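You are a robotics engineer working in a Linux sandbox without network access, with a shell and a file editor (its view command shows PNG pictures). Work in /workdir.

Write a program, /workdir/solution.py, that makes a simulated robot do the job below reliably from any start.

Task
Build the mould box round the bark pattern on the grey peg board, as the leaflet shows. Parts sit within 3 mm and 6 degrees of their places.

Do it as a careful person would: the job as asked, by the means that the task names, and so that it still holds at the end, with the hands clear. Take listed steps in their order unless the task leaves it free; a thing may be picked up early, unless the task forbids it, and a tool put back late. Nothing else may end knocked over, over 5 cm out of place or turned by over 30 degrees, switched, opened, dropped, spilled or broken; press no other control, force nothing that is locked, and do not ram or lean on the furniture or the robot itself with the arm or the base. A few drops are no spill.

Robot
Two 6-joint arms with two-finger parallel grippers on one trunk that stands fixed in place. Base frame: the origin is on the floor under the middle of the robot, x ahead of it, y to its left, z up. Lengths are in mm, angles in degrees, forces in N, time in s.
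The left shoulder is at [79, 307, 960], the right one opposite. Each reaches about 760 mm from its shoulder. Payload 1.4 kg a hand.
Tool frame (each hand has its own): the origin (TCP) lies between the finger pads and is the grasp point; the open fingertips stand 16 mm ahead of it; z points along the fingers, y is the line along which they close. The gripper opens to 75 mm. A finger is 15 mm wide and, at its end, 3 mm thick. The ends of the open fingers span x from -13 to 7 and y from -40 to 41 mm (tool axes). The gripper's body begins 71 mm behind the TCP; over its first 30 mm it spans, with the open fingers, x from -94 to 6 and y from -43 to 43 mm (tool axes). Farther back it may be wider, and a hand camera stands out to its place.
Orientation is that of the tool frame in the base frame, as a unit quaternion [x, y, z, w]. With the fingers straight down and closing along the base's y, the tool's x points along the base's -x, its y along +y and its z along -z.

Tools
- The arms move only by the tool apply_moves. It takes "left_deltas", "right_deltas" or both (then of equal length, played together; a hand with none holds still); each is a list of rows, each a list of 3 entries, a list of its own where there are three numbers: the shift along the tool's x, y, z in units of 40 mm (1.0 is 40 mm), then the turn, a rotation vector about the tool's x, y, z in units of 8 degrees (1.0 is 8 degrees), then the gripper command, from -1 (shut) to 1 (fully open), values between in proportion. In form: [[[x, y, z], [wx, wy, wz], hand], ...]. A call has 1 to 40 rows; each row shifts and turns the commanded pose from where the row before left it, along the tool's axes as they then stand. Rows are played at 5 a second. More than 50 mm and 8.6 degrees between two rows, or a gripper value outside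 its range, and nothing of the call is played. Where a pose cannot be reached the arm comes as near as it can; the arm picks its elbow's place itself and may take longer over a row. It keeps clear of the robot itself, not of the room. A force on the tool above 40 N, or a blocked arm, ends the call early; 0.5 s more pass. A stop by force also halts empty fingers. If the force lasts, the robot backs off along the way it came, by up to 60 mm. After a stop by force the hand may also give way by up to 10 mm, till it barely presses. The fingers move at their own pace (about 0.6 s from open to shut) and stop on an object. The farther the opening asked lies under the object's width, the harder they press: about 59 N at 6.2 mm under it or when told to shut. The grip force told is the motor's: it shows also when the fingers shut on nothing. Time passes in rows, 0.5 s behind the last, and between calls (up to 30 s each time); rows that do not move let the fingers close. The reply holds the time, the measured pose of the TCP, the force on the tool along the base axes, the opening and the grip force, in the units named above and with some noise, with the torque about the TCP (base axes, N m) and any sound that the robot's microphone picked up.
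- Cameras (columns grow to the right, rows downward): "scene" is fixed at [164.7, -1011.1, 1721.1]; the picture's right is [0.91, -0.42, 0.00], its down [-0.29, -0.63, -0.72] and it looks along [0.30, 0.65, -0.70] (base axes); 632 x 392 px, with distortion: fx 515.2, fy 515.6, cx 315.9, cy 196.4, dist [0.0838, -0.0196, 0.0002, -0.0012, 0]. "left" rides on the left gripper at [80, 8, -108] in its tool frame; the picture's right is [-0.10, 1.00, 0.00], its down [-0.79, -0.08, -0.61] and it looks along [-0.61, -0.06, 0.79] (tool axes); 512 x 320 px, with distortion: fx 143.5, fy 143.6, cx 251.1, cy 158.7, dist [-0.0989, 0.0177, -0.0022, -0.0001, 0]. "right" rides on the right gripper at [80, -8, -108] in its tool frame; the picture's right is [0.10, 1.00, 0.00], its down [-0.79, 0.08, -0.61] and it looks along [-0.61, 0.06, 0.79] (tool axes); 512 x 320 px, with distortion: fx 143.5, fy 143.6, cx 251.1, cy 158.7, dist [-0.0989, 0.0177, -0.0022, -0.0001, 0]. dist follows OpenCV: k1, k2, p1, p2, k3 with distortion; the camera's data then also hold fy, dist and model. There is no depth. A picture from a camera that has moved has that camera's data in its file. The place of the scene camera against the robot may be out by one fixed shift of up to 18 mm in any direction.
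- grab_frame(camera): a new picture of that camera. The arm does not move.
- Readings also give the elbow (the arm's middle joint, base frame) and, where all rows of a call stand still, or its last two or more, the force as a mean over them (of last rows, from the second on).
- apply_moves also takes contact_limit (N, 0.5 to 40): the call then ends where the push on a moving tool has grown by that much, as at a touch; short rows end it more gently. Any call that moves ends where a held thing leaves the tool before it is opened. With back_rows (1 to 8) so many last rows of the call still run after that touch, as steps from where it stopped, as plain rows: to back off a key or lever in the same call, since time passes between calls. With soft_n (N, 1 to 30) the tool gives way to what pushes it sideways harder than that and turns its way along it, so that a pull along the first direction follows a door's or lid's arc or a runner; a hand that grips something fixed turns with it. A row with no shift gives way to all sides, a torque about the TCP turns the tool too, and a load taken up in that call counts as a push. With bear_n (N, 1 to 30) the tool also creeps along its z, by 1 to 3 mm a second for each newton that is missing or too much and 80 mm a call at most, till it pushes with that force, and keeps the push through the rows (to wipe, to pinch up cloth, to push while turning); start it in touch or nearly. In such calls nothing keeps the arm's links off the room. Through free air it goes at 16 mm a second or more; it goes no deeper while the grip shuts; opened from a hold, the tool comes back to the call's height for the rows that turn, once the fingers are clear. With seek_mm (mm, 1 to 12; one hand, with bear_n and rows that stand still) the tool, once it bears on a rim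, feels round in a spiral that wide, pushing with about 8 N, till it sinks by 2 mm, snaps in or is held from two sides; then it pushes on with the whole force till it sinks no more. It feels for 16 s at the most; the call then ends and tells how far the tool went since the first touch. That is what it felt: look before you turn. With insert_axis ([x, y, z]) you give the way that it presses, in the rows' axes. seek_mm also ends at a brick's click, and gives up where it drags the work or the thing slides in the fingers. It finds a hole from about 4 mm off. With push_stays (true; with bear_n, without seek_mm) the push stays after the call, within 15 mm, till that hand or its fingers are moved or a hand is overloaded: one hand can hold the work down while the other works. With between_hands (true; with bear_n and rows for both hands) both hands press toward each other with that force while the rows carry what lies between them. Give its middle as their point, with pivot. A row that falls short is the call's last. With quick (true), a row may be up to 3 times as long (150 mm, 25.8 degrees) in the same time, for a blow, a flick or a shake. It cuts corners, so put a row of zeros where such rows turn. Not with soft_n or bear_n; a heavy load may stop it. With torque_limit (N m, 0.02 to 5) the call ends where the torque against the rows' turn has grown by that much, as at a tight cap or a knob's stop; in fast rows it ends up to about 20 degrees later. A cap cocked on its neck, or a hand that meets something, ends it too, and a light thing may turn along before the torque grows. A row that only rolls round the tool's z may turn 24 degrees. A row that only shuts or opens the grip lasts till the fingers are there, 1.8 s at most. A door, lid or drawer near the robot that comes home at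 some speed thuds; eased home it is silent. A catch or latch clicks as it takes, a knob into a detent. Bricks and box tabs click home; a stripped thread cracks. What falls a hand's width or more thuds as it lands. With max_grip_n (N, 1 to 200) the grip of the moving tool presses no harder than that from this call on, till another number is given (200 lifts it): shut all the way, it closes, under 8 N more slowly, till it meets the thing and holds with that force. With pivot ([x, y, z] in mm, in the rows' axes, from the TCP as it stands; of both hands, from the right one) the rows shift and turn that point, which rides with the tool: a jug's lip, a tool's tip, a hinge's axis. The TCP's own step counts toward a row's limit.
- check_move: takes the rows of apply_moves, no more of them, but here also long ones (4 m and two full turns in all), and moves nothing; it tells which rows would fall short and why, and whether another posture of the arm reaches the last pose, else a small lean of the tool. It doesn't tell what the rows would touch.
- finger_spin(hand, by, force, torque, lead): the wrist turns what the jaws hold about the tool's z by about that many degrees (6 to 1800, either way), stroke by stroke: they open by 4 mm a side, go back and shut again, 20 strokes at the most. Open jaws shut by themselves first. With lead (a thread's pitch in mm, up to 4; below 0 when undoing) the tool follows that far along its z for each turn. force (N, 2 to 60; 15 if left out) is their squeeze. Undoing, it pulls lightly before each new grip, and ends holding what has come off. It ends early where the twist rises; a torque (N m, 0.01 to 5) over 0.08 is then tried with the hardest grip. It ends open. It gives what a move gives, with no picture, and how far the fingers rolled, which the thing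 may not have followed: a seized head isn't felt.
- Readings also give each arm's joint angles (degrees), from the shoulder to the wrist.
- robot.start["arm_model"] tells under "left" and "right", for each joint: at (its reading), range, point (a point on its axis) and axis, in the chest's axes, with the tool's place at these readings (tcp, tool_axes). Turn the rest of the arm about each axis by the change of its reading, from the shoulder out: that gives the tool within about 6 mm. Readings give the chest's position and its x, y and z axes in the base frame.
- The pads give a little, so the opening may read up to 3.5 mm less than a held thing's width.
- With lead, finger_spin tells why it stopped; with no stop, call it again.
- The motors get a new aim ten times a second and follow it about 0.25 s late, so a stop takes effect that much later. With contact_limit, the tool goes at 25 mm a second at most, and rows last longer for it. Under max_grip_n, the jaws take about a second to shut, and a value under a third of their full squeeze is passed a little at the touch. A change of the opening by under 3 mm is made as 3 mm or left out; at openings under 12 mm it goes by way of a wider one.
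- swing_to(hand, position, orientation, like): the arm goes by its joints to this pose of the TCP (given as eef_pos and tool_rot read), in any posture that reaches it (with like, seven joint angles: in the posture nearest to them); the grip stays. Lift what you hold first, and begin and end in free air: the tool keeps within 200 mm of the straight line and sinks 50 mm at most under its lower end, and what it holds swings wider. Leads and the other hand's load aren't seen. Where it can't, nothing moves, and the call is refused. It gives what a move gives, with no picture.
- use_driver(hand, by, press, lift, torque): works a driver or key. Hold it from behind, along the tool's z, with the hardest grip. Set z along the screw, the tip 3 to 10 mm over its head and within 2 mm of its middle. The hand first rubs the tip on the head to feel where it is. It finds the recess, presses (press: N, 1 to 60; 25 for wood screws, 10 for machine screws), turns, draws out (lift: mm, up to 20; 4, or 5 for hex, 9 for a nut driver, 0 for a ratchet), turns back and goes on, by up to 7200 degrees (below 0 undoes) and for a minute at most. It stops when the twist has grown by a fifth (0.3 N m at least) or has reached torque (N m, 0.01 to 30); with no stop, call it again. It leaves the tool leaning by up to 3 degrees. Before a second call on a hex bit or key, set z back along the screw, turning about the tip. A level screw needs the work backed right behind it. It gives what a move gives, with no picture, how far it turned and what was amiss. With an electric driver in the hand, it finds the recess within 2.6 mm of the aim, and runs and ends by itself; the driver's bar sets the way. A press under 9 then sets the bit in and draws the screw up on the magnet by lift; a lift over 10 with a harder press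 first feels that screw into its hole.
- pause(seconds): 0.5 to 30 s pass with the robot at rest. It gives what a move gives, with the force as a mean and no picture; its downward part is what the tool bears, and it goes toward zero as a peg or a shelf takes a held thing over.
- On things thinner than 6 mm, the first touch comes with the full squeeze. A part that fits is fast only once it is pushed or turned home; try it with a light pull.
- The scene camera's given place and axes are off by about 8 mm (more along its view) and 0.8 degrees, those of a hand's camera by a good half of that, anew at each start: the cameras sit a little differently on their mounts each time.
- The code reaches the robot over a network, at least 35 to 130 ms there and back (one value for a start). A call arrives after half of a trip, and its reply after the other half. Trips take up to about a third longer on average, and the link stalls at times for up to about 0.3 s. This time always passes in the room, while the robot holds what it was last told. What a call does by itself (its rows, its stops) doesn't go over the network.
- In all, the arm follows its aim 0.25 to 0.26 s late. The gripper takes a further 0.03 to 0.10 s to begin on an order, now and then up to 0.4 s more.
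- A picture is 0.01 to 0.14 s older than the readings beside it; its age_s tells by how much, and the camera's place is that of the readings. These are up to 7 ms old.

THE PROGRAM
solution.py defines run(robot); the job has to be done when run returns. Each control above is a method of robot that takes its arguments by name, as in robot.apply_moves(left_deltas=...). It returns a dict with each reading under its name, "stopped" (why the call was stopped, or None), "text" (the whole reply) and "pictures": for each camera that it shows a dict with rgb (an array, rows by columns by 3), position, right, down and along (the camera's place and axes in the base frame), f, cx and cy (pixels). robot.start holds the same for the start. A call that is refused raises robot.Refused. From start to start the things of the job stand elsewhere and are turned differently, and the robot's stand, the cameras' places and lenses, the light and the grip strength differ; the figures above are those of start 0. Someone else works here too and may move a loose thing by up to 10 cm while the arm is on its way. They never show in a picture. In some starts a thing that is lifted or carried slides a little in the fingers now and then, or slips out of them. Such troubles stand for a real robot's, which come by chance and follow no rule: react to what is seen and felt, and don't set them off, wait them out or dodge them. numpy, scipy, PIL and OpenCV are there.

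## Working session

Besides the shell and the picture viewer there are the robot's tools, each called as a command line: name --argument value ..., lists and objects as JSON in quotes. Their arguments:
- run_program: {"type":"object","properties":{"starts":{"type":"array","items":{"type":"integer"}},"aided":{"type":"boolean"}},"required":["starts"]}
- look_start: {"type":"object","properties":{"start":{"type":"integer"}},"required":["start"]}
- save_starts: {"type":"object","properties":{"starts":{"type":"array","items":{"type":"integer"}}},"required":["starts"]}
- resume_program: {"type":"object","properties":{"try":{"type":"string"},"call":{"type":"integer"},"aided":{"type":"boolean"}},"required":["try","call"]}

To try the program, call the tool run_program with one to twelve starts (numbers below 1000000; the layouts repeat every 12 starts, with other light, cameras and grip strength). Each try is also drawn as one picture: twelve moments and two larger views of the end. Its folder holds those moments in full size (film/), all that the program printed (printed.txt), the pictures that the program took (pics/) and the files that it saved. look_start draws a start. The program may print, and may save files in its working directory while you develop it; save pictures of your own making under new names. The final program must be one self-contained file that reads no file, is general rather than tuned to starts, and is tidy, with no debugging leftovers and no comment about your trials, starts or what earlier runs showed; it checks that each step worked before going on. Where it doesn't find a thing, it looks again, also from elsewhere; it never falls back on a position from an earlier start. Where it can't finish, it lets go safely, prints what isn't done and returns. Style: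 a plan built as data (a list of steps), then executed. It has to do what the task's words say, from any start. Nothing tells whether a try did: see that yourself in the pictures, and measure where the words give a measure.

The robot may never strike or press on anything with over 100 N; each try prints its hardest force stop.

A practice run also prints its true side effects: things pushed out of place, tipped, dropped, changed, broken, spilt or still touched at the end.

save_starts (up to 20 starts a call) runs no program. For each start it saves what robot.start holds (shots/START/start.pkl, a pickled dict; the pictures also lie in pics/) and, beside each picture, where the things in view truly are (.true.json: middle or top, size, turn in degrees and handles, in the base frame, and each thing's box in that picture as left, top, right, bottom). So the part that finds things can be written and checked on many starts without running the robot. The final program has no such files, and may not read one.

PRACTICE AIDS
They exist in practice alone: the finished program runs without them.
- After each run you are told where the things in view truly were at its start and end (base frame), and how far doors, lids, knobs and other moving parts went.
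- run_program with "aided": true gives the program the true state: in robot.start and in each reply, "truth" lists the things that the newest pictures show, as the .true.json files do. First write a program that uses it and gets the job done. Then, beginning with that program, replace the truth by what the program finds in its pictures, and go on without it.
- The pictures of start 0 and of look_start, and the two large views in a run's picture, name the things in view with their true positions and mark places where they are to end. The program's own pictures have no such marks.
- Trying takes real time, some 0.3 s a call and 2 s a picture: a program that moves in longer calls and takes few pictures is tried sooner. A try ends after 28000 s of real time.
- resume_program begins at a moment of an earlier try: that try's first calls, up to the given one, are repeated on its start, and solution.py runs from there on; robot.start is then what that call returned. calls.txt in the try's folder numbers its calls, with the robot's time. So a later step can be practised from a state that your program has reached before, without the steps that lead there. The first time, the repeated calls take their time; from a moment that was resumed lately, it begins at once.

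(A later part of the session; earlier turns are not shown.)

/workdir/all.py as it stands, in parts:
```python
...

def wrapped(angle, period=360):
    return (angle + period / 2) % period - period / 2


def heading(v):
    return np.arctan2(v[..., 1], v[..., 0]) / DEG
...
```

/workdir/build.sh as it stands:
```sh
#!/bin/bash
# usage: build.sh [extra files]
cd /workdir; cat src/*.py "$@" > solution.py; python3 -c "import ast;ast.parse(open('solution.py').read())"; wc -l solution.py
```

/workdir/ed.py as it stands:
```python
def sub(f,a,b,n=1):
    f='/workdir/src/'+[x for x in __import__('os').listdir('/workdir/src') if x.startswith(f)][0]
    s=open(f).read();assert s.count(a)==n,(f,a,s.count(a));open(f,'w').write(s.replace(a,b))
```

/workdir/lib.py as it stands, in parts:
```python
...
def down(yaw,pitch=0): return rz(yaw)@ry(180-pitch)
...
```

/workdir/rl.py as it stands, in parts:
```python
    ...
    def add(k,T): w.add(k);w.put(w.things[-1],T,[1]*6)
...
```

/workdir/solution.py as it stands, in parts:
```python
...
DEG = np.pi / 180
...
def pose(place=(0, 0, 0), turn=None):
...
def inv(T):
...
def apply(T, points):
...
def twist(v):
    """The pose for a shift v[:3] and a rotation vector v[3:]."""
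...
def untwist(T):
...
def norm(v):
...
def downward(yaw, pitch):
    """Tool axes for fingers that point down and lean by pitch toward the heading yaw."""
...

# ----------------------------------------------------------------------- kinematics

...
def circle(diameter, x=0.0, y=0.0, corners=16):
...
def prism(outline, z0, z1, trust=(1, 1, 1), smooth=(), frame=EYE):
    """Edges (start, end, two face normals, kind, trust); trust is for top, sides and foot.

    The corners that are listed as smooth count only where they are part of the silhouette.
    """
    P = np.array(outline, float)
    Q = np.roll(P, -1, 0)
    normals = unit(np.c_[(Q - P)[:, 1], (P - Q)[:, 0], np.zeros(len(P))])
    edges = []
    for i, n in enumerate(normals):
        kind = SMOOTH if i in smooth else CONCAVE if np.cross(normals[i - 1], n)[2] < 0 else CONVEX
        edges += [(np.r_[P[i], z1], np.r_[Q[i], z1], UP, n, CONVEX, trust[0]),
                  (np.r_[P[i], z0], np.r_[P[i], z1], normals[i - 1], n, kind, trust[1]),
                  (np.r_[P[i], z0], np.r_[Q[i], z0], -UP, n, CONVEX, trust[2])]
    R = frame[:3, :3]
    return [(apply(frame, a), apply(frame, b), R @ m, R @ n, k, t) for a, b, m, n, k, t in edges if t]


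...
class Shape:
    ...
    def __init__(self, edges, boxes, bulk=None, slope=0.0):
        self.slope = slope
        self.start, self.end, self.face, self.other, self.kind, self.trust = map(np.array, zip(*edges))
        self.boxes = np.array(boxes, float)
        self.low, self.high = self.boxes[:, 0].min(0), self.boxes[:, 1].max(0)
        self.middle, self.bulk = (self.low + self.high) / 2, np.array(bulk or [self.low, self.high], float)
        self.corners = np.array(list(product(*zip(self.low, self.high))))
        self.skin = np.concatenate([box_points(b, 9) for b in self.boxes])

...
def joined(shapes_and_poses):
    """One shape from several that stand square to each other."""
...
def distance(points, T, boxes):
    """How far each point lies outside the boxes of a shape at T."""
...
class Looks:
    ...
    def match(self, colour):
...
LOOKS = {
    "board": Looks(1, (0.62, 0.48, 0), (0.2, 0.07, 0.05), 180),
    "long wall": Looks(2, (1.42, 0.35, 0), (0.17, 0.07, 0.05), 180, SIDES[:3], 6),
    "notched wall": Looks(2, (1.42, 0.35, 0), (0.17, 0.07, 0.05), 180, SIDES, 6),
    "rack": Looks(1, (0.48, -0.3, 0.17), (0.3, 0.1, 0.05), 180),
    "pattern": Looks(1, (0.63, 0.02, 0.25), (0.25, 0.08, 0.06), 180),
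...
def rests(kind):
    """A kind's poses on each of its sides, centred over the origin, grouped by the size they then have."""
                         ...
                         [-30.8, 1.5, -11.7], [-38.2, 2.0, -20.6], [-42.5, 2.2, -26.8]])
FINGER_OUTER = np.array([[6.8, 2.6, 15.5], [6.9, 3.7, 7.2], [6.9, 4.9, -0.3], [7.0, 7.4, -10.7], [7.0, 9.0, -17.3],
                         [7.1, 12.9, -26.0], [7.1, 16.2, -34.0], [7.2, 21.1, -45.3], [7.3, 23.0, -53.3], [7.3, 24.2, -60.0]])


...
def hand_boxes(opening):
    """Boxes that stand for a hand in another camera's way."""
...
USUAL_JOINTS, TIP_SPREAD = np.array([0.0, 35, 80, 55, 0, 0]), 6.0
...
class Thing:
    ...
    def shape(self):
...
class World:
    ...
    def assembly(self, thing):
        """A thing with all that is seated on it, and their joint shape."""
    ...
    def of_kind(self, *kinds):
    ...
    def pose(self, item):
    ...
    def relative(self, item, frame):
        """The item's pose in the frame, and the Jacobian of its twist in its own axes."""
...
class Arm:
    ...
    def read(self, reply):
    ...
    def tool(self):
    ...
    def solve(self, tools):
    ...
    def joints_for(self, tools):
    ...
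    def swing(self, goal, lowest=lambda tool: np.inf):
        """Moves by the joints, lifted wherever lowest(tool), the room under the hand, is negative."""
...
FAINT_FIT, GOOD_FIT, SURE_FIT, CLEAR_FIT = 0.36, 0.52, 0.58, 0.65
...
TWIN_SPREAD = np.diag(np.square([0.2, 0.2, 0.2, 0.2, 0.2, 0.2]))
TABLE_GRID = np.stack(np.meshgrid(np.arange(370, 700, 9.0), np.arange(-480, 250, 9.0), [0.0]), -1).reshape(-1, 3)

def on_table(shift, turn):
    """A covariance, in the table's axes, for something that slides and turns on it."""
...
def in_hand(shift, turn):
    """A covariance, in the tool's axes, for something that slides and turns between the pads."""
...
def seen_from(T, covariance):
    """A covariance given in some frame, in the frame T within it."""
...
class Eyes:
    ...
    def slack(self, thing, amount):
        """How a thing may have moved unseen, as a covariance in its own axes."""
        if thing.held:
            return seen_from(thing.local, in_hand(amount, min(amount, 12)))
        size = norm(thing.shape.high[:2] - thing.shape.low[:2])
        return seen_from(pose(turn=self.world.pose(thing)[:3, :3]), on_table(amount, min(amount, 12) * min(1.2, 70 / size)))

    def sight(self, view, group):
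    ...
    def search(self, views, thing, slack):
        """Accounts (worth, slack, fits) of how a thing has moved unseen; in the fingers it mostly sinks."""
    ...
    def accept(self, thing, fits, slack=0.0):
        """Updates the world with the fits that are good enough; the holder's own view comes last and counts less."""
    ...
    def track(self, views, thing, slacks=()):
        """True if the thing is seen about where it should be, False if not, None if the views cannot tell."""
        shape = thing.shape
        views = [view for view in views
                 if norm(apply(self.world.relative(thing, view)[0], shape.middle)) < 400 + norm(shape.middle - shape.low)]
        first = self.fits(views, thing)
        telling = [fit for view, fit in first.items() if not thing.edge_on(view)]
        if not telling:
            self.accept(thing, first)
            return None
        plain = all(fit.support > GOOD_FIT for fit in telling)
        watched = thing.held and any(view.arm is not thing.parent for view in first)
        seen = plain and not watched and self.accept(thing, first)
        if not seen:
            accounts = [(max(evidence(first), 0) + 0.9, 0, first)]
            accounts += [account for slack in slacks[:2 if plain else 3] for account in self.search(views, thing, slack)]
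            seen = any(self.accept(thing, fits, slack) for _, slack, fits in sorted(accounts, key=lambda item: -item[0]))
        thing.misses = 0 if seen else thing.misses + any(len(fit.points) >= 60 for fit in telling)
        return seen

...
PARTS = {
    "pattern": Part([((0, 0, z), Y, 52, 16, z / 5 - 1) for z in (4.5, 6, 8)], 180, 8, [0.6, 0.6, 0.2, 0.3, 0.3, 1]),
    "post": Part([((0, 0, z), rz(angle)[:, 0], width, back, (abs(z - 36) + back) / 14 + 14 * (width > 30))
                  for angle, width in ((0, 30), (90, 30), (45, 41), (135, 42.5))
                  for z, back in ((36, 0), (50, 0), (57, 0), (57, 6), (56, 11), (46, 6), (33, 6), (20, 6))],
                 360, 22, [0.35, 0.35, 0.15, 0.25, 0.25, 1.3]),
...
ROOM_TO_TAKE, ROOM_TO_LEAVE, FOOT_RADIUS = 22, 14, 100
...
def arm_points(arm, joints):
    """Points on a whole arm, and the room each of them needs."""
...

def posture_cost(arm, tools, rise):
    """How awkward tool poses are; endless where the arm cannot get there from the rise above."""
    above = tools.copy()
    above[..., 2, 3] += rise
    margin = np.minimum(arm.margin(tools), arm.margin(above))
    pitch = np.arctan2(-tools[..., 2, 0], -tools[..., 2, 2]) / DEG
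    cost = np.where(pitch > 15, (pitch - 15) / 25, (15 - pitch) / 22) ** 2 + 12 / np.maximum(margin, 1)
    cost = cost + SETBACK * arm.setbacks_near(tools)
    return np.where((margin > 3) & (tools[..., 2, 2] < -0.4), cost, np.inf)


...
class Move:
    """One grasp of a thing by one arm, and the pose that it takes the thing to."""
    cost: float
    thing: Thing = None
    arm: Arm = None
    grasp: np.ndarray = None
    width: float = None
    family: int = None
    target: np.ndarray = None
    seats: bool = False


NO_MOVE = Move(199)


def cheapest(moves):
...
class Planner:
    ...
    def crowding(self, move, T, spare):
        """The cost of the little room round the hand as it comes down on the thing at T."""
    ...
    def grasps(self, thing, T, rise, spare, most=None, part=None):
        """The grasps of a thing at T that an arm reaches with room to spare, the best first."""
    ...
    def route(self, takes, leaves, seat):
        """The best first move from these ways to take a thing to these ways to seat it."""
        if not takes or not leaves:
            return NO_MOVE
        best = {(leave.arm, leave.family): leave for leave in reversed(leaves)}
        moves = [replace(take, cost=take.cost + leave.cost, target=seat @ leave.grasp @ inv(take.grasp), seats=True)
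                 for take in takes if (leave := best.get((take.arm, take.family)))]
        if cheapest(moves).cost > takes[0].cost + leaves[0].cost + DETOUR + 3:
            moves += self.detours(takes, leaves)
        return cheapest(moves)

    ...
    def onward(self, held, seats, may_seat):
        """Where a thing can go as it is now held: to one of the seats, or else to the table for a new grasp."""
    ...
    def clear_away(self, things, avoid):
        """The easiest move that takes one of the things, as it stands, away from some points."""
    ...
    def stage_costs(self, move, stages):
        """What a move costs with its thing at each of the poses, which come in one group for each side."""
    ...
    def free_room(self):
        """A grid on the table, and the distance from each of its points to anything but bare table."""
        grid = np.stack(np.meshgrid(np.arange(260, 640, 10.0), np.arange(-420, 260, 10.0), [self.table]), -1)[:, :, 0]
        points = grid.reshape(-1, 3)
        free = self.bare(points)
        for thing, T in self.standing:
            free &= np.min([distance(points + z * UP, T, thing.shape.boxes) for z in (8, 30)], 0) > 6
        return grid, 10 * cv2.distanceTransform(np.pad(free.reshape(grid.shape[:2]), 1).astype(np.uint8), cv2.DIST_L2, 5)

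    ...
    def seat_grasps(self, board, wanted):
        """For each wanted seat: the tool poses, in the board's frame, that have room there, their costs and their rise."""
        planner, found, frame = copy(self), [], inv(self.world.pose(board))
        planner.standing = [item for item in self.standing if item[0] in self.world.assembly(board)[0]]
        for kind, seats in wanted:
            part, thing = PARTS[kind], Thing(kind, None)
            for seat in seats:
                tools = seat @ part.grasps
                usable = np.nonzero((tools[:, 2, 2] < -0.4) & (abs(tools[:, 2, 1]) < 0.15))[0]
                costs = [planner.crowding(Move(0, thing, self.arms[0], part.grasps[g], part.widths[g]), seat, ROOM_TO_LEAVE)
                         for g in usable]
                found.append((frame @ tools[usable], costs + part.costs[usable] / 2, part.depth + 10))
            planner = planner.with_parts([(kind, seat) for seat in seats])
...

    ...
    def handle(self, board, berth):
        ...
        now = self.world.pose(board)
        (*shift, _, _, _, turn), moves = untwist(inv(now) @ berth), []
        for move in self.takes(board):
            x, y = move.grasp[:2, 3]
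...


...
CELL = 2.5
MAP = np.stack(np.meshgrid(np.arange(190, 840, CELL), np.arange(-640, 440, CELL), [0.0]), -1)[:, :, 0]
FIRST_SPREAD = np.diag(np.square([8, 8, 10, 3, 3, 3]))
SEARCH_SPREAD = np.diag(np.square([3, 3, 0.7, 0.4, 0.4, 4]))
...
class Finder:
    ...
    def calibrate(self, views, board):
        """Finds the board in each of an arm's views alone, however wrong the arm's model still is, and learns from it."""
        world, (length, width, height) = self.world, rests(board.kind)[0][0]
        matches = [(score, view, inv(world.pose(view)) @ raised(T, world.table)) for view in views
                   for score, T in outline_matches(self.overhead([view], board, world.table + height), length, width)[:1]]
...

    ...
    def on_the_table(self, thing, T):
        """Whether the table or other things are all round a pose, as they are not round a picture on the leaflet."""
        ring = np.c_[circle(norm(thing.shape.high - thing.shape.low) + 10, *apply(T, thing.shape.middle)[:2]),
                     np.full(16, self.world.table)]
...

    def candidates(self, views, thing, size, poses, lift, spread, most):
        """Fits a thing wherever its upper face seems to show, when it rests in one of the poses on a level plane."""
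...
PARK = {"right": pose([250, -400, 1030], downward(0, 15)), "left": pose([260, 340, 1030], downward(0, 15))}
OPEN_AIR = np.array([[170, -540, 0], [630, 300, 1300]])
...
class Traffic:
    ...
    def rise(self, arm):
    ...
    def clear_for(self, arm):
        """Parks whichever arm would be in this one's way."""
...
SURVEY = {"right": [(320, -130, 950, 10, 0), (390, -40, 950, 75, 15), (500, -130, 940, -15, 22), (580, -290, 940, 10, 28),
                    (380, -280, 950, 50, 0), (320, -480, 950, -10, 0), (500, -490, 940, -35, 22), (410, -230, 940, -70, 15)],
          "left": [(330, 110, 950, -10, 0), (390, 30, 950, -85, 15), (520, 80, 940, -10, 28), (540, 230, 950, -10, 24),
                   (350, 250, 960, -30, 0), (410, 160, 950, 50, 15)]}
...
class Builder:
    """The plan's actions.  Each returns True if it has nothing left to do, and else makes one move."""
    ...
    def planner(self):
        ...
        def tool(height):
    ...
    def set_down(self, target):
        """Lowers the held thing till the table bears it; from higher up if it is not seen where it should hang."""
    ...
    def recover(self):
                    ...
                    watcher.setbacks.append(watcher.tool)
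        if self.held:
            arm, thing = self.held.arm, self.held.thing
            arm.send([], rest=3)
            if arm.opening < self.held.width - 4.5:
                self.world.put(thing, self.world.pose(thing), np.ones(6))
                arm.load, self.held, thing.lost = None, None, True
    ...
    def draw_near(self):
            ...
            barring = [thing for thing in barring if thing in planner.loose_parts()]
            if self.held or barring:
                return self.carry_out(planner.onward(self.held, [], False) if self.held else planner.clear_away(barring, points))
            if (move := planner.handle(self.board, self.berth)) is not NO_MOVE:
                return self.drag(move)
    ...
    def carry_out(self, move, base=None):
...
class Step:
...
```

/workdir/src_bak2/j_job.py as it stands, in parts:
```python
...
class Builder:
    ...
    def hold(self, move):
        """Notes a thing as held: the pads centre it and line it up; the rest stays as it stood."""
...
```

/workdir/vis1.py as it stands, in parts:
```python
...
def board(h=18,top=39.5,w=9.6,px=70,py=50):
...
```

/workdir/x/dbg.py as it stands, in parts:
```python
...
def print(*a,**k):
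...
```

```bash
cd /workdir && awk '{ if (length($0)>120) n++; if (length($0)>130) m++ } END {print n, m}' solution.py; python3 -c "import black" 2>&1; python3 -c "import pyflakes" 2>&1; python3 -c "import pycodestyle" 2>&1; python3 --version; cat x/dbg.py | head -90
```

```text
50 7
Traceback (most recent call last):
  File "<string>", line 1, in <module>
    import black
ModuleNotFoundError: No module named 'black'
Traceback (most recent call last):
  File "<string>", line 1, in <module>
    import pyflakes
ModuleNotFoundError: No module named 'pyflakes'
Traceback (most recent call last):
  File "<string>", line 1, in <module>
    import pycodestyle
ModuleNotFoundError: No module named 'pycodestyle'
Python 3.13.15


# ======== development only
import pickle,time,traceback
np.set_printoptions(precision=1,suppress=True,linewidth=170)
KIND={'peg board':'board','corner post':'post','long mould wall':'long wall','notched mould wall':'notched wall','bark pattern':'pattern','wooden bridge':'bridge','sprue pin':'sprue pin','vent pin':'vent pin','pin block':'pin block','wall rack':'rack'}
class Tap:
    def __init__(s,r): s.r=r;s.start=r.start;s.Refused=r.Refused;s.n=0;s.pics=[];s.truth=None;s.last=None;s.clock=0
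    def __getattr__(s,name):
        def f(**k):
            try: o=getattr(s.r,name)(**k);s.n+=1
            except s.Refused as e: log('   REFUSED',name,str(e)[:200]);raise
            if name=='grab_frame': s.truth=o.get('truth');s.pics.append((o['pictures'][k['camera']],s.truth,s.n))
            else:
                s.last=o;s.clock=o.get('clock',0)
                x=[l for l in o['text'].split('\n') if 'sound' in l or 'heard' in l or 'click' in l or 'thud' in l or 'short' in l]
                if x or o['stopped']: log('   !!',o['stopped'],x)
            return o
        return f
TAP=None;LOGF=open('debug.txt','w');PICS=[];T0=time.time()
def log(*a): print('[%d %ds]'%(TAP.n,TAP.clock),*a,file=LOGF,flush=True)
_print=print
def print(*a,**k):
    if not k: log('PRINT',*a)
    _print(*a,**k)
def wrap(cls,name,before=None,after=None):
    f=getattr(cls,name)
    def g(s,*a,**k):
        if before: before(s,*a,**k)
        r=f(s,*a,**k)
        if after: after(s,r,*a,**k)
        return r
    setattr(cls,name,g)
def short(t): return t.kind.replace(' wall','W').replace(' pin','')+str(t.slot.start//6-18)
def show(T): return '%s yaw %.0f tilt %.0f'%(T[:3,3],heading(T[:3,0]),angle_between(T[:3,2],UP))
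FITS={}
def _keep(thing,fits,slack):
    for v,r in fits.items(): FITS[v,thing]=(r.support,slack,len(r.points),r.points.uv.astype(np.float16),r.weights>0.3)
wrap(Eyes,'fits',after=lambda s,r,views,thing,move=EYE,slack=0.0:not slack and _keep(thing,r,0))
wrap(Eyes,'accept',after=lambda s,r,thing,fits,slack=0.0:r and _keep(thing,fits,slack))
def _photo(s,views,arms):
    FITS.clear()
    for v,(pic,truth,n) in zip(views,TAP.pics[-len(views):]):
        p=dict(pic);p['rgb']=cv2.imencode('.png',p['rgb'])[1];v.index=len(PICS)
        PICS.append(dict(h=v.arm.hand,pic=p,joints=v.joints,lag=v.lag,opening=v.opening,truth=truth,call=n,load=v.arm.load and v.arm.load.kind,hands=v.hands))
    TAP.pics.clear()
wrap(Eyes,'photograph',after=_photo)
def _look(s,r,arms,*a,**k):
    w=s.world;vs=s.views[-len(arms):]
    for v in vs:
        e=PICS[v.index];e['fits']=[(t.kind,)+f for (u,t),f in FITS.items() if u is v];e['world']=[(t.kind,w.relative(t,v)[0],t.lost) for t in w.things];e['camera']=w.pose(v);e['table']=w.table;e['mount']=w.mount(v.arm.hand)
    def one(t,ok):
        F=[FITS.get((v,t)) for v in vs];sl=max([f[1] for f in F if f]+[0])
        if any(F) and (ok is False or sl or t in a and len(a)<5 or t.held): return '%s%s:%s%s '%({True:'',False:'*',None:'?'}[ok],short(t),','.join('%.2f'%f[0] if f else '-' for f in F),'/s%d'%sl if sl else '')
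        return ''
    L=[t for t in w.things if t.held];tail=''
    T=[t for v in vs for t in PICS[v.index]['truth'] or []]
    if L and T:
        c=[t for t in T if KIND.get(t['name'])==L[0].kind];b=[t for t in T if t['name']=='peg board']
        if c and b:
            t=min(c,key=lambda t:norm(np.array(t['centre'])-w.pose(L[0])[:3,3]));B=pose([*b[0]['centre'][:2],740],rz(b[0]['yaw']));E=w.relative(L[0],w.of_kind('board')[0])[0]
            if abs(wrapped(b[0]['yaw']-heading(w.pose(w.things[0])[:3,0])))>90: B=B@pose(turn=rz(180))
            tail='err %s tilt %.0f/%.0f'%(apply(E,L[0].shape.middle)-apply(inv(B),t['centre']),angle_between(E[:3,2],UP),t['tilt'])
    log('  pic',vs[0].index,vs[0].arm.hand[0],''.join(one(t,ok) for t,ok in r.items()),('inhand %s'%untwist(L[0].local@GRASP[0])) if L else '',tail)
wrap(Eyes,'look',after=_look)
GRASP=[EYE]
def pitch(tl): return np.degrees(np.arctan2(-tl[2,0],-tl[2,2]))
def _pick(s,m):
    G=m.grasp;GRASP[0]=G
    log('PICK',short(m.thing),m.arm.hand,show(s.world.pose(m.thing)),'pitch %.0f>%.0f'%(pitch(s.world.pose(m.thing)@G),pitch(m.target@G)),'tcp',G[:3,3],'cost %.1f'%m.cost,'->',show(m.target),'seat' if m.seats else 'stage')
wrap(Builder,'approach',before=lambda s,m,spare:_pick(s,m))
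wrap(Builder,'slide',after=lambda s,r,m:log('  SLID',show(s.world.pose(m.thing)),[(x['centre'],x['yaw'],x['tilt']) for x in TAP.truth or [] if KIND.get(x['name'])==m.thing.kind]))
wrap(Planner,'berth',after=lambda s,r,b,w:log('BERTH',show(s.world.pose(b)),'->',show(r)))
wrap(Planner,'onward',after=lambda s,m,*a:log('ONWARD',m.cost,m.target is not None and show(m.target),m.seats))
wrap(Builder,'grasp',after=lambda s,r,m:log('  hold',m.arm.opening,untwist(s.world.relative(m.thing,m.arm)[0]@m.grasp)))
wrap(Builder,'expect',after=lambda s,r,*t:s.drags and log('    board',show(s.world.pose(s.board)),'tool',show(s.traffic.worker.tool),[(x['centre'],x['yaw'],x['tilt']) for x in TAP.truth or [] if x['name']=='peg board']))
def _settle(s,r,goal,point=(0,0,0),**k): log('  settled',apply(s.tool,point)-apply(goal,point),'rot',untwist(inv(goal)@s.tool)[3:],'STRAINED' if s.strained else '')
wrap(Arm,'settle',after=_settle)
wrap(Arm,'swing',after=lambda s,r,*a:s.strained and log('  SWING STRAINED',s.lag))
wrap(Traffic,'watch',after=lambda s,r,tools:log('  watch',s.watcher and (s.watcher.tool[:3,3],'%.0f'%norm((s.watcher.tool@camera_mount(s.watcher.hand)-tools[0])[:3,3]))))
def _fasten(s,t,seat,play): log('  SEATED',short(t),untwist(inv(seat)@s.relative(t,t.parent)[0]))
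wrap(World,'fasten',before=_fasten)
def _line(s,r,goal,**k):
    if k.get('learn') is False: log('  pressed',s.tool[:3,3]-goal[:3,3],'lag',s.lag,'F',TAP.last[s.hand+'_force'],'open',s.opening)
wrap(Arm,'line',after=_line)
def _cands(s,r,views,thing,size,poses,lift,*a):
    if len(PICS)>14: log('   cands',thing.kind,np.array(size),lift,' | '.join('%.2f %.2f %s'%(c.score,c.merit,show(c.pose)) for c in sorted(r,key=lambda c:-c.rank)[:2]))
wrap(Finder,'candidates',after=_cands)
def _adopt(s,r,views,t,T):
    log('ADOPT',short(t),show(s.world.pose(t)))
```

```bash
cd /workdir && awk 'length($0)>120 {print FILENAME":"FNR": "$0}' src/*.py | sed 's#src/##; s#_[a-z]*\.py##'
```

```text
b:40:         edges += [(low[i - 2], low[i], -UP, normals[i - 1], CONVEX, 1.5) for i in range(0, 16, 2) if z0 == profile[0][1]]
b:55:     """Edges for the fit, boxes that stand for the body, one box for its bulk, and its slope when it lies on its side."""
b:78:         edges += zip(apply(T, shape.start), apply(T, shape.end), shape.face @ R.T, shape.other @ R.T, shape.kind, shape.trust)
b:213:                          [7.1, 12.9, -26.0], [7.1, 16.2, -34.0], [7.2, 21.1, -45.3], [7.3, 23.0, -53.3], [7.3, 24.2, -60.0]])
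c:139:     """The move of a shape, drawn from the spread (a covariance), that suits all views; and how wide the search began."""
d:72:             self.cover -= self.cover @ H.T @ np.linalg.solve(H @ self.cover @ H.T + TIP_SPREAD ** 2 * np.eye(3), H @ self.cover)
d:102:         return group, joined([(item.shape, self.relative(item, thing)[0]) for item in group]) if group[1:] else thing.shape
f:57:         view.hands = [(world.relative(other, view)[0], hand_boxes(other.opening)) for other in self.arms if other is not arm]
f:80:         return seen_from(pose(turn=self.world.pose(thing)[:3, :3]), on_table(amount, min(amount, 12) * min(1.2, 70 / size)))
f:86:         """Fits of a thing after a move, in the views that show enough of it; with slack, of all that is seated on it too."""
f:98:         sights, poses = [self.sight(view, group) for view in views], [world.relative(thing, view)[0] @ sunk for view in views]
f:138:                 scores = np.array([shares * len(fit.points) ** 0.5, (shares - FAINT_FIT) * amounts / amounts.mean() ** 0.5, 0 * shares])
f:151:                  if norm(apply(self.world.relative(thing, view)[0], shape.middle)) < 400 + norm(shape.middle - shape.low)]
f:162:             accounts += [account for slack in slacks[:2 if plain else 3] for account in self.search(views, thing, slack)]
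f:163:             seen = any(self.accept(thing, fits, slack) for _, slack, fits in sorted(accounts, key=lambda item: -item[0]))
f:170:         for thing in sorted(self.world.things, key=lambda thing: (thing.parent is not None, -norm(thing.shape.high - thing.shape.low))):
f:191:         grid = np.stack(np.meshgrid(np.arange(400, 780, 10.0), np.arange(150, 560, 4.0), [self.world.table]), -1)[:, :, 0]
g:51:     "notched wall": wall_part([(0, 34), (0, 45), (0, 50), *product((-12, 12), (51,)), *product((-22, 22), (36, 53))], (-27, 27)),
g:58: PEG_HANDLES = Part([((x, y, 37), axis, 10, back, back / 8) for x, y in PEGS for axis in (X, Y) for back in (6, 9)], 360, 0, None)
g:156:         return [thing for thing in self.world.of_kind(*PARTS) if thing.stands and thing.seat is None and thing.kind != "vent pin"]
g:231:         """The easiest way to set a thing down on one of these sides, the earlier the better, and far from some points."""
g:237:         return cheapest([replace(move, cost=move.cost + self.crowding(move, move.target, ROOM_TO_TAKE)) for move in moves])
g:275:             further = [replace(turn, cost=turn.cost + (self.stage_costs(turn, stages) + onward + room).min(initial=np.inf))
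g:283:             cost = total[k] + self.crowding(take[k], places[k], ROOM_TO_LEAVE) + self.crowding(after[k], places[k], ROOM_TO_TAKE)
g:294:             if tool[2, 2] < -0.4 and abs(tool[2, 1]) < 0.15 and (apply(tool, points)[:, 2] - needs).min() > self.table + 1:
g:315:         return grid, 10 * cv2.distanceTransform(np.pad(free.reshape(grid.shape[:2]), 1).astype(np.uint8), cv2.DIST_L2, 5)
g:329:         """For each wanted seat: the tool poses, in the board's frame, that have room there, their costs and their rise."""
g:337:                 costs = [planner.crowding(Move(0, thing, self.arms[0], part.grasps[g], part.widths[g]), seat, ROOM_TO_LEAVE)
g:363:         """Where the board should stand for the hands to reach its seats: where it is, or within 42 mm and 26 degrees."""
g:391:                 moves = [replace(hold, target=T, cost=effort + hold.cost + posture_cost(hold.arm, T @ hold.grasp, 30)) for hold in holds]
g:392:                 best = cheapest([best] + [replace(move, cost=move.cost + self.crowding(move, T, 0)) for move in moves if move.cost < best.cost])
g:401:             lever = (FOOT_RADIUS ** 2 * turn * DEG - x * shift[1] + y * shift[0]) / norm([*shift, FOOT_RADIUS * turn * DEG])
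g:402:             moves.append(replace(move, target=berth, cost=move.cost + abs(lever) / 12 + posture_cost(move.arm, berth @ move.grasp, 30)))
h:76:             layers, total = layers + worth * np.array([LOOKS[thing.kind].match(colour), edge.real, edge.imag]), total + worth
h:80:         """Finds the board in each of an arm's views alone, however wrong the arm's model still is, and learns from it."""
h:83:                    for score, T in outline_matches(self.overhead([view], board, world.table + height), length, width)[:1]]
h:107:             fits = [refine_pose(sight, shape, frame @ T, frame @ T, VIEW_SPREAD) for sight, frame in zip(sights, frames)]
h:129:         known = [distance(ring + 8 * UP, self.world.pose(other), other.shape.boxes) < 8 for other in self.world.things if other.stands]
h:149:         found += self.candidates(views, thing, size, list(filter(upright, poses)), LOOKS[kind].holder, SEARCH_SPREAD, most)
i:56:         """Brings the other hand to where it sees the worker's load from the side, clear of these poses of the worker."""
i:68:         others, keep = map(np.concatenate, zip(*(arm_points(worker, worker.joints_for(T)) for T in tools + [worker.tool])))
i:76:             if ((hand > OPEN_AIR[0]) & (hand < OPEN_AIR[1])).all() and all(map(is_clear, np.linspace(arm.joints_for(T), arm.joints, 7))):
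j:14: SURVEY = {"right": [(320, -130, 950, 10, 0), (390, -40, 950, 75, 15), (500, -130, 940, -15, 22), (580, -290, 940, 10, 28),
j:15:                     (380, -280, 950, 50, 0), (320, -480, 950, -10, 0), (500, -490, 940, -35, 22), (410, -230, 940, -70, 15)],
j:72:         return [(arm, pose(np.add(stop[:3], shift), downward(*stop[3:]))) for arm in self.arms for stop in SURVEY[arm.hand]]
j:87:                 if arm not in self.calibrated and self.finder.calibrate([view for view in views if view.arm is arm], self.board):
j:99:         """Looks with the working hand, and with the watching one; fails unless the things are about where they should be."""
j:267:                 return self.carry_out(planner.onward(self.held, [], False) if self.held else planner.clear_away(barring, points))
j:297:         """Draws a flat part over the table with the fingertips on its top; it trails them, so it is then sought anew."""
j:341:         strays = [thing for thing in loose if distance(world.pose(thing)[None, :3, 3], world.pose(self.board), above_board) < 0]
```

```bash
cd /workdir && cat > e2.py <<'E'
from ed import sub
sub('b','''    edges = []
    for (d0, z0), (d1, z1) in zip(profile, profile[1:]):''','''    edges, foot = [], profile[0][1]
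    for (d0, z0), (d1, z1) in zip(profile, profile[1:]):''')
sub('b',"if z0 == profile[0][1]]","if z0 == foot]")
sub('b','"""Edges for the fit, boxes that stand for the body, one box for its bulk, and its slope when it lies on its side."""',
 '"""Edges for the fit, boxes that stand for the body, one box for its bulk, and its slope when it lies down."""')
sub('b','''apply(T, shape.end), shape.face @ R.T, shape.other @ R.T, shape.kind, shape.trust)''','''apply(T, shape.end), shape.face @ R.T, shape.other @ R.T,
                     shape.kind, shape.trust)''')
sub('b','''[7.0, 9.0, -17.3],
                         [7.1, 12.9, -26.0], [7.1, 16.2, -34.0], [7.2, 21.1, -45.3], [7.3, 23.0, -53.3], [7.3, 24.2, -60.0]])''','''[7.0, 9.0, -17.3],
                         [7.1, 12.9, -26.0], [7.1, 16.2, -34.0], [7.2, 21.1, -45.3], [7.3, 23.0, -53.3],
                         [7.3, 24.2, -60.0]])''')
sub('c','"""The move of a shape, drawn from the spread (a covariance), that suits all views; and how wide the search began."""',
 '"""The move of a shape within a spread (a covariance) that suits all views, and how wide the search began."""')
sub('d','''            self.cover -= self.cover @ H.T @ np.linalg.solve(H @ self.cover @ H.T + TIP_SPREAD ** 2 * np.eye(3), H @ self.cover)''',
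'''            shared = H @ self.cover
            self.cover -= shared.T @ np.linalg.solve(shared @ H.T + TIP_SPREAD ** 2 * np.eye(3), shared)''')
sub('d','''        return group, joined([(item.shape, self.relative(item, thing)[0]) for item in group]) if group[1:] else thing.shape''',
'''        if len(group) == 1:
            return group, thing.shape
        return group, joined([(item.shape, self.relative(item, thing)[0]) for item in group])''')
sub('f','''hand_boxes(other.opening)) for other in self.arms if other is not arm]''','''hand_boxes(other.opening))
                      for other in self.arms if other is not arm]''')
sub('f','''        if thing.held:
            return seen_from(thing.local, in_hand(amount, min(amount, 12)))
''','''        turn = min(amount, 12)
        if thing.held:
            return seen_from(thing.local, in_hand(amount, turn))
''')
sub('f',"on_table(amount, min(amount, 12) * min(1.2, 70 / size))","on_table(amount, turn * min(1.2, 70 / size))")
sub('f','"""Fits of a thing after a move, in the views that show enough of it; with slack, of all that is seated on it too."""',
 '"""Fits of a thing after a move, in the views that show enough of it; with slack, of its whole assembly."""')
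sub('f','''        sights, poses = [self.sight(view, group) for view in views], [world.relative(thing, view)[0] @ sunk for view in views]''',
'''        sights = [self.sight(view, group) for view in views]
        poses = [world.relative(thing, view)[0] @ sunk for view in views]''')
sub('f','''                scores = np.array([shares * len(fit.points) ** 0.5, (shares - FAINT_FIT) * amounts / amounts.mean() ** 0.5, 0 * shares])
''','''                by_share = shares * len(fit.points) ** 0.5
                by_amount = (shares - FAINT_FIT) * amounts / amounts.mean() ** 0.5
                scores = np.array([by_share, by_amount, np.zeros(len(poses))])
''')
sub('f','''        shape = thing.shape
        views = [view for view in views
                 if norm(apply(self.world.relative(thing, view)[0], shape.middle)) < 400 + norm(shape.middle - shape.low)]''',
'''        middle, farthest = thing.shape.middle, 400 + thing.shape.diagonal / 2
        views = [view for view in views if norm(apply(self.world.relative(thing, view)[0], middle)) < farthest]''')
sub('b','''        self.corners = np.array(list(product(*zip(self.low, self.high))))
''','''        self.corners, self.diagonal = np.array(list(product(*zip(self.low, self.high)))), norm(self.high - self.low)
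''')
sub('f','''            accounts += [account for slack in slacks[:2 if plain else 3] for account in self.search(views, thing, slack)]
            seen = any(self.accept(thing, fits, slack) for _, slack, fits in sorted(accounts, key=lambda item: -item[0]))''',
'''            for slack in slacks[:2 if plain else 3]:
                accounts += self.search(views, thing, slack)
            accounts.sort(key=lambda account: -account[0])
            seen = any(self.accept(thing, fits, slack) for _, slack, fits in accounts)''')
sub('f',"-norm(thing.shape.high - thing.shape.low))):","-thing.shape.diagonal)):")
sub('a','''# ----------------------------------------------------------------------- kinematics''','''def level_grid(xs, ys, z):
    """Points at a height, with a row for each of the ys."""
    return np.stack(np.meshgrid(xs, ys, [float(z)]), -1)[:, :, 0]


# ----------------------------------------------------------------------- kinematics''')
sub('f',"np.stack(np.meshgrid(np.arange(400, 780, 10.0), np.arange(150, 560, 4.0), [self.world.table]), -1)[:, :, 0]","level_grid(range(400, 780, 10), range(150, 560, 4), self.world.table)")
sub('f',"np.stack(np.meshgrid(np.arange(370, 700, 9.0), np.arange(-480, 250, 9.0), [0.0]), -1).reshape(-1, 3)","level_grid(range(370, 700, 9), range(-480, 250, 9), 0).reshape(-1, 3)")
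sub('g',"np.stack(np.meshgrid(np.arange(260, 640, 10.0), np.arange(-420, 260, 10.0), [self.table]), -1)[:, :, 0]","level_grid(range(260, 640, 10), range(-420, 260, 10), self.table)")
sub('h',"np.stack(np.meshgrid(np.arange(190, 840, CELL), np.arange(-640, 440, CELL), [0.0]), -1)[:, :, 0]","level_grid(np.arange(190, 840, CELL), np.arange(-640, 440, CELL), 0)")
sub('g',"[(0, 34), (0, 45), (0, 50), *product((-12, 12), (51,)), *product((-22, 22), (36, 53))], (-27, 27)),","[(0, 34), (0, 45), (0, 50), (-12, 51), (12, 51), *product((-22, 22), (36, 53))],\n                              (-27, 27)),")
sub('g',"for back in (6, 9)], 360, 0, None)","for back in (6, 9)],\n                   360, 0, None)")
sub('g',"self.world.of_kind(*PARTS) if thing.stands and thing.seat is None and thing.kind != \"vent pin\"]","self.world.of_kind(*PARTS)\n                if thing.stands and thing.seat is None and thing.kind != \"vent pin\"]")
sub('g','"""The easiest way to set a thing down on one of these sides, the earlier the better, and far from some points."""','"""The easiest way to set a thing down far from some points, on one of the sides (the earlier the better)."""')
sub('g','''        return cheapest([replace(move, cost=move.cost + self.crowding(move, move.target, ROOM_TO_TAKE)) for move in moves])''',
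 '''        return cheapest([move.dearer(self.crowding(move, move.target, ROOM_TO_TAKE)) for move in moves])''')
sub('g','''    seats: bool = False

''','''    seats: bool = False

    def dearer(self, cost, **changes):
        return replace(self, cost=self.cost + cost, **changes)

''')
sub('g',"replace(take, cost=take.cost + leave.cost, target=seat @ leave.grasp @ inv(take.grasp), seats=True)","take.dearer(leave.cost, target=seat @ leave.grasp @ inv(take.grasp), seats=True)")
sub('g','''[replace(turn, cost=turn.cost + (self.stage_costs(turn, stages) + onward + room).min(initial=np.inf))
''','''[turn.dearer((self.stage_costs(turn, stages) + onward + room).min(initial=np.inf))
''')
sub('g','''            cost = total[k] + self.crowding(take[k], places[k], ROOM_TO_LEAVE) + self.crowding(after[k], places[k], ROOM_TO_TAKE)
''','''            cost = total[k] + self.crowding(take[k], places[k], ROOM_TO_LEAVE)
            cost += self.crowding(after[k], places[k], ROOM_TO_TAKE)
''')
sub('g','''            if tool[2, 2] < -0.4 and abs(tool[2, 1]) < 0.15 and (apply(tool, points)[:, 2] - needs).min() > self.table + 1:''',
'''            if from_above(tool) and (apply(tool, points)[:, 2] - needs).min() > self.table + 1:''')
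sub('g',"np.nonzero((tools[:, 2, 2] < -0.4) & (abs(tools[:, 2, 1]) < 0.15))[0]","np.nonzero(from_above(tools))[0]")
sub('g','''def posture_cost(''','''def from_above(tools):
    """Whether the fingers point downward and close on the level."""
    return (tools[..., 2, 2] < -0.4) & (abs(tools[..., 2, 1]) < 0.15)


def posture_cost(''')
sub('g','''        return grid, 10 * cv2.distanceTransform(np.pad(free.reshape(grid.shape[:2]), 1).astype(np.uint8), cv2.DIST_L2, 5)''',
'''        free = np.pad(free.reshape(grid.shape[:2]), 1).astype(np.uint8)
        return grid, 10 * cv2.distanceTransform(free, cv2.DIST_L2, 5)''')
sub('g','"""For each wanted seat: the tool poses, in the board\'s frame, that have room there, their costs and their rise."""','"""For each wanted seat: the tool poses there, in the board\'s frame, their costs and their rise."""')
sub('g','''                costs = [planner.crowding(Move(0, thing, self.arms[0], part.grasps[g], part.widths[g]), seat, ROOM_TO_LEAVE)
                         for g in usable]
''','''                moves = [Move(0, thing, self.arms[0], part.grasps[g], part.widths[g]) for g in usable]
                costs = [planner.crowding(move, seat, ROOM_TO_LEAVE) for move in moves]
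''')
sub('g','"""Where the board should stand for the hands to reach its seats: where it is, or within 42 mm and 26 degrees."""','"""Where the board should stand for the hands to reach its seats: here, or within 42 mm and 26 degrees."""')
sub('g','''                moves = [replace(hold, target=T, cost=effort + hold.cost + posture_cost(hold.arm, T @ hold.grasp, 30)) for hold in holds]
                best = cheapest([best] + [replace(move, cost=move.cost + self.crowding(move, T, 0)) for move in moves if move.cost < best.cost])
''','''                moves = [hold.dearer(effort + posture_cost(hold.arm, T @ hold.grasp, 30), target=T) for hold in holds]
                moves = [move.dearer(self.crowding(move, T, 0)) for move in moves if move.cost < best.cost]
                best = cheapest([best] + moves)
''')
sub('g','''        (*shift, _, _, _, turn), moves = untwist(inv(now) @ berth), []
''','''        dx, dy, *_, turn = untwist(inv(now) @ berth)
        sweep, moves = FOOT_RADIUS * turn * DEG, []
''')
sub('g','''            lever = (FOOT_RADIUS ** 2 * turn * DEG - x * shift[1] + y * shift[0]) / norm([*shift, FOOT_RADIUS * turn * DEG])
            moves.append(replace(move, target=berth, cost=move.cost + abs(lever) / 12 + posture_cost(move.arm, berth @ move.grasp, 30)))
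''','''            lever = (FOOT_RADIUS * sweep - x * dy + y * dx) / norm([dx, dy, sweep])
            moves.append(move.dearer(abs(lever) / 12 + posture_cost(move.arm, berth @ move.grasp, 30), target=berth))
''')
sub('h','''            layers, total = layers + worth * np.array([LOOKS[thing.kind].match(colour), edge.real, edge.imag]), total + worth
''','''            layers = layers + worth * np.array([LOOKS[thing.kind].match(colour), edge.real, edge.imag])
            total = total + worth
''')
sub('h','"""Finds the board in each of an arm\'s views alone, however wrong the arm\'s model still is, and learns from it."""','"""Finds the board in each of an arm\'s views alone, however wrong its model still is, and learns from it."""')
sub('h','''        world, (length, width, height) = self.world, rests(board.kind)[0][0]
''','''        world, (*size, height) = self.world, rests(board.kind)[0][0]
''')
sub('h',"world.table + height), length, width)[:1]]","world.table + height), *size)[:1]]")
sub('h',"VIEW_SPREAD) for sight, frame in zip(sights, frames)]","VIEW_SPREAD)\n                    for sight, frame in zip(sights, frames)]")
sub('h',"other.shape.boxes) < 8 for other in self.world.things if other.stands]","other.shape.boxes) < 8\n                 for other in self.world.things if other.stands]")
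sub('h',"circle(norm(thing.shape.high - thing.shape.low) + 10,","circle(thing.shape.diagonal + 10,")
sub('h','''        found += self.candidates(views, thing, size, list(filter(upright, poses)), LOOKS[kind].holder, SEARCH_SPREAD, most)
''','''        standing = list(filter(upright, poses))
        found += self.candidates(views, thing, size, standing, LOOKS[kind].holder, SEARCH_SPREAD, most)
''')
sub('i','"""Brings the other hand to where it sees the worker\'s load from the side, clear of these poses of the worker."""','"""Brings the other hand to where it sees the worker\'s load from the side, clear of these tool poses."""')
sub('i','''        others, keep = map(np.concatenate, zip(*(arm_points(worker, worker.joints_for(T)) for T in tools + [worker.tool])))
''','''        postures = [arm_points(worker, worker.joints_for(T)) for T in tools + [worker.tool]]
        others, keep = map(np.concatenate, zip(*postures))
''')
sub('i','''            if ((hand > OPEN_AIR[0]) & (hand < OPEN_AIR[1])).all() and all(map(is_clear, np.linspace(arm.joints_for(T), arm.joints, 7))):
''','''            in_the_open = ((hand > OPEN_AIR[0]) & (hand < OPEN_AIR[1])).all()
            if in_the_open and all(map(is_clear, np.linspace(arm.joints_for(T), arm.joints, 7))):
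''')
sub('j','''SURVEY = {"right": [(320, -130, 950, 10, 0), (390, -40, 950, 75, 15), (500, -130, 940, -15, 22), (580, -290, 940, 10, 28),
                    (380, -280, 950, 50, 0), (320, -480, 950, -10, 0), (500, -490, 940, -35, 22), (410, -230, 940, -70, 15)],
          "left": [(330, 110, 950, -10, 0), (390, 30, 950, -85, 15), (520, 80, 940, -10, 28), (540, 230, 950, -10, 24),
                   (350, 250, 960, -30, 0), (410, 160, 950, 50, 15)]}
''','''SURVEY = {
    "right": [(320, -130, 950, 10, 0), (390, -40, 950, 75, 15), (500, -130, 940, -15, 22), (580, -290, 940, 10, 28),
              (380, -280, 950, 50, 0), (320, -480, 950, -10, 0), (500, -490, 940, -35, 22), (410, -230, 940, -70, 15)],
    "left": [(330, 110, 950, -10, 0), (390, 30, 950, -85, 15), (520, 80, 940, -10, 28), (540, 230, 950, -10, 24),
             (350, 250, 960, -30, 0), (410, 160, 950, 50, 15)],
}
''')
sub('j',"downward(*stop[3:]))) for arm in self.arms for stop in SURVEY[arm.hand]]","downward(*stop[3:])))\n                for arm in self.arms for stop in SURVEY[arm.hand]]")
sub('j','''                if arm not in self.calibrated and self.finder.calibrate([view for view in views if view.arm is arm], self.board):
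''','''                own = [view for view in views if view.arm is arm]
                if arm not in self.calibrated and self.finder.calibrate(own, self.board):
''')
sub('j','"""Looks with the working hand, and with the watching one; fails unless the things are about where they should be."""','"""Looks with the working and the watching hand; fails unless the things are about where they should be."""')
sub('j','''            if self.held or barring:
                return self.carry_out(planner.onward(self.held, [], False) if self.held else planner.clear_away(barring, points))
''','''            if self.held:
                return self.carry_out(planner.onward(self.held, [], False))
            if barring:
                return self.carry_out(planner.clear_away(barring, points))
''')
sub('j','"""Draws a flat part over the table with the fingertips on its top; it trails them, so it is then sought anew."""','"""Draws a flat part along with the fingertips on its top; it trails them, so it is then sought anew."""')
sub('j','''        strays = [thing for thing in loose if distance(world.pose(thing)[None, :3, 3], world.pose(self.board), above_board) < 0]
''','''        strays = [thing for thing in loose
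                  if distance(world.pose(thing)[None, :3, 3], world.pose(self.board), above_board) < 0]
''')
E
python3 e2.py && ./build.sh && awk 'length($0)>120 {print FNR": "$0}' solution.py
```

```text
2410 solution.py
```

```bash
cd /workdir && cat > e3.py <<'E'
from ed import sub
sub('j','''        self.held, self.jammed, self.inspected = None, False, False
''','''        self.held, self.taken_from = None, None
        self.ready, self.jammed, self.inspected = False, False, False
''')
sub('j','''    # ---- looking

''','''    def get_ready(self):
        """Brings both hands to their rests, from where every later move begins."""
        if not self.ready:
            for arm in self.arms:
                arm.swing(PARK[arm.hand])
            self.ready = True
        return True

    # ---- looking

''')
sub('j','''        local = twist(off) @ inv(move.grasp)
''','''        local, self.taken_from = twist(off) @ inv(move.grasp), self.world.pose(thing)
''')
sub('j','''        """Sets down what is still held, and takes the hands away."""''','''        """Sets down what is still held, if need be where it was taken, and takes the hands away."""''')
sub('j','''                    if move is not NO_MOVE:
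                        self.set_down(move.target)
                return self.traffic.clear_for(None)
            except Failure as failure:
                print(failure)
''','''                    self.set_down(self.taken_from if move is NO_MOVE else move.target)
                return self.traffic.clear_for(None)
            except Failure as failure:
                print(f"Setback: {failure}.")
''')
sub('j','''PLAN = [
''','''PLAN = [
    Step("raise the hands over the table", Builder.get_ready),
''')
sub('j','''        except Failure as failure:
            print(f"Setback: {failure}.")
            failed = True''','''        except (Failure, np.linalg.LinAlgError) as failure:
            print(f"Setback: {failure}.")
            failed = True''')
sub('j','''    for arm in builder.arms:
        arm.swing(PARK[arm.hand])
    left = execute''','''    left = execute''')
E
python3 e3.py && ./build.sh && python3 - <<'E'
import ast,re,collections
src=open('/workdir/solution.py').read();t=ast.parse(src)
words=collections.Counter(re.findall(r'[A-Za-z_]\w*',src))
defs=set()
for n in ast.walk(t):
    if isinstance(n,(ast.FunctionDef,ast.ClassDef)): defs.add(n.name)
    if isinstance(n,ast.Name) and isinstance(n.ctx,ast.Store): defs.add(n.id)
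    if isinstance(n,ast.Attribute) and isinstance(n.ctx,ast.Store): defs.add(n.attr)
    if isinstance(n,ast.alias): defs.add(n.asname or n.name)
    if isinstance(n,ast.arg): defs.add(n.arg)
print([d for d in defs if words[d]<2])
for f in ast.walk(t):
    if isinstance(f,ast.FunctionDef):
        st={n.id for n in ast.walk(f) if isinstance(n,ast.Name) and isinstance(n.ctx,ast.Store)}|{a.arg for a in f.args.args}
        ld={n.id for n in ast.walk(f) if isinstance(n,ast.Name) and isinstance(n.ctx,ast.Load)}
        if u:=st-ld-{'_','self'}: print(f.name,u)
attrs={n.attr for n in ast.walk(t) if isinstance(n,ast.Attribute) and isinstance(n.ctx,ast.Store)}-{n.attr for n in ast.walk(t) if isinstance(n,ast.Attribute) and isinstance(n.ctx,ast.Load)}
print(attrs)
E
tail -32 x/dbg.py; export OMP_NUM_THREADS=1 OPENBLAS_NUM_THREADS=1; (python3 rl.py r0 r4 & python3 rl.py r2 r6; wait)
```

```text
2417 solution.py
['run', '__len__', 'wrapped']
set()
wrap(Planner,'berth',after=lambda s,r,b,w:log('BERTH',show(s.world.pose(b)),'->',show(r)))
wrap(Planner,'onward',after=lambda s,m,*a:log('ONWARD',m.cost,m.target is not None and show(m.target),m.seats))
wrap(Builder,'grasp',after=lambda s,r,m:log('  hold',m.arm.opening,untwist(s.world.relative(m.thing,m.arm)[0]@m.grasp)))
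wrap(Builder,'expect',after=lambda s,r,*t:s.drags and log('    board',show(s.world.pose(s.board)),'tool',show(s.traffic.worker.tool),[(x['centre'],x['yaw'],x['tilt']) for x in TAP.truth or [] if x['name']=='peg board']))
def _settle(s,r,goal,point=(0,0,0),**k): log('  settled',apply(s.tool,point)-apply(goal,point),'rot',untwist(inv(goal)@s.tool)[3:],'STRAINED' if s.strained else '')
wrap(Arm,'settle',after=_settle)
wrap(Arm,'swing',after=lambda s,r,*a:s.strained and log('  SWING STRAINED',s.lag))
wrap(Traffic,'watch',after=lambda s,r,tools:log('  watch',s.watcher and (s.watcher.tool[:3,3],'%.0f'%norm((s.watcher.tool@camera_mount(s.watcher.hand)-tools[0])[:3,3]))))
def _fasten(s,t,seat,play): log('  SEATED',short(t),untwist(inv(seat)@s.relative(t,t.parent)[0]))
wrap(World,'fasten',before=_fasten)
def _line(s,r,goal,**k):
    if k.get('learn') is False: log('  pressed',s.tool[:3,3]-goal[:3,3],'lag',s.lag,'F',TAP.last[s.hand+'_force'],'open',s.opening)
wrap(Arm,'line',after=_line)
def _cands(s,r,views,thing,size,poses,lift,*a):
    if len(PICS)>14: log('   cands',thing.kind,np.array(size),lift,' | '.join('%.2f %.2f %s'%(c.score,c.merit,show(c.pose)) for c in sorted(r,key=lambda c:-c.rank)[:2]))
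wrap(Finder,'candidates',after=_cands)
def _adopt(s,r,views,t,T):
    log('ADOPT',short(t),show(s.world.pose(t)))
    if len(PICS)>14:
        c=[x for e in PICS[-3:] for x in e['truth'] or [] if KIND.get(x['name'])==t.kind]
        if c: log('      truth',{k:v for k,v in min(c,key=lambda x:norm(np.array(x['centre'])-T[:3,3])).items() if k in('centre','yaw','tilt')},'est centre',apply(s.world.pose(t),t.shape.middle))
wrap(Finder,'adopt',after=_adopt)
def _vote(s,r,t,f):
    if t.votes[1:].max()>0.3 or not t.votes.any(): log('   votes',short(t),t.votes)
wrap(Eyes,'vote',after=_vote)
_run=run
def run(robot):
    global TAP
    TAP=Tap(robot)
    try: _run(TAP)
    except Exception: print(traceback.format_exc()[-900:])
    log('END real %.0f'%(time.time()-T0),len(PICS),'pics');pickle.dump(PICS,open('pics.pkl','wb'))
r0 ok (482,-165,96) pR15/2 pR40/4 pR45/5 pR15/2 pR60/10 nL40/5 nR45/6 lL40/5 lR55/10 bR10/2 sR40/7 vR15/3 52s
r2 ok (523,39,176) drag(-42,0,20)/3 pL15/2 pR35/3 pR20/2 pR*15>15/9 pL20/2 pR60/10 nL25/2 nL30/3 lL20/3 lL30/4 bR25/2 sR40/6 vR30/4 91s
r6 ok (576,-49,-77) drag(-42,0,20)/3 (-87,-23,20) =patL*35>35/7 pL30/3 pR35/3 pR30/2 pR45/5 pR*35>35/11 pR20/2 nL30/3 nL*15>15/11 nR25/2 lL30/4 lL40/5 bR*15>15/11 bL35/4 sR25/3 vR25/3 92s
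r4 ok (627,35,5) drag(-36,21,26)/8 ~posR*20>20/2 pL40/6 pR35/3 pR*15>15/11 pR30/3 pL40/4 pR*60>60/29 pL60/10 nL30/3 ~lonL*20>20/3 nL50/8 lL35/4 lR45/6 bR45/5 sR50/7 vL35/4 142s
```

```bash
cd /workdir && python3 - <<'E'
from ed import sub
sub('a','''def wrapped(angle, period=360):
    return (angle + period / 2) % period - period / 2


''','')
s=open('x/dbg.py').read().replace("import pickle,time,traceback\n","import pickle,time,traceback\nwrapped=lambda a,period=360:(a+period/2)%period-period/2\n");open('x/dbg.py','w').write(s)
s=open('plan_test.py').read();print(s[:300])
open('plan_test.py','w').write("wrapped=lambda a,period=360:(a+period/2)%period-period/2\n"+s)
E
./build.sh x/dbg.py; cp -r src src_bak9
```

```text
from dev import *
class PArm(Arm):
    def __init__(s,w,h): s.world,s.hand,s.load,s.setbacks=w,h,None,[]
def tw(s):
    w=World()
    def add(k,T): w.add(k);w.put(w.things[-1],T,[1]*6)
    for t in alltruth(s): add(KIND[t['name']],truth_pose(t))
    if not w.of_kind('rack'):
        P=[w.pose(t) for
2518 solution.py
```

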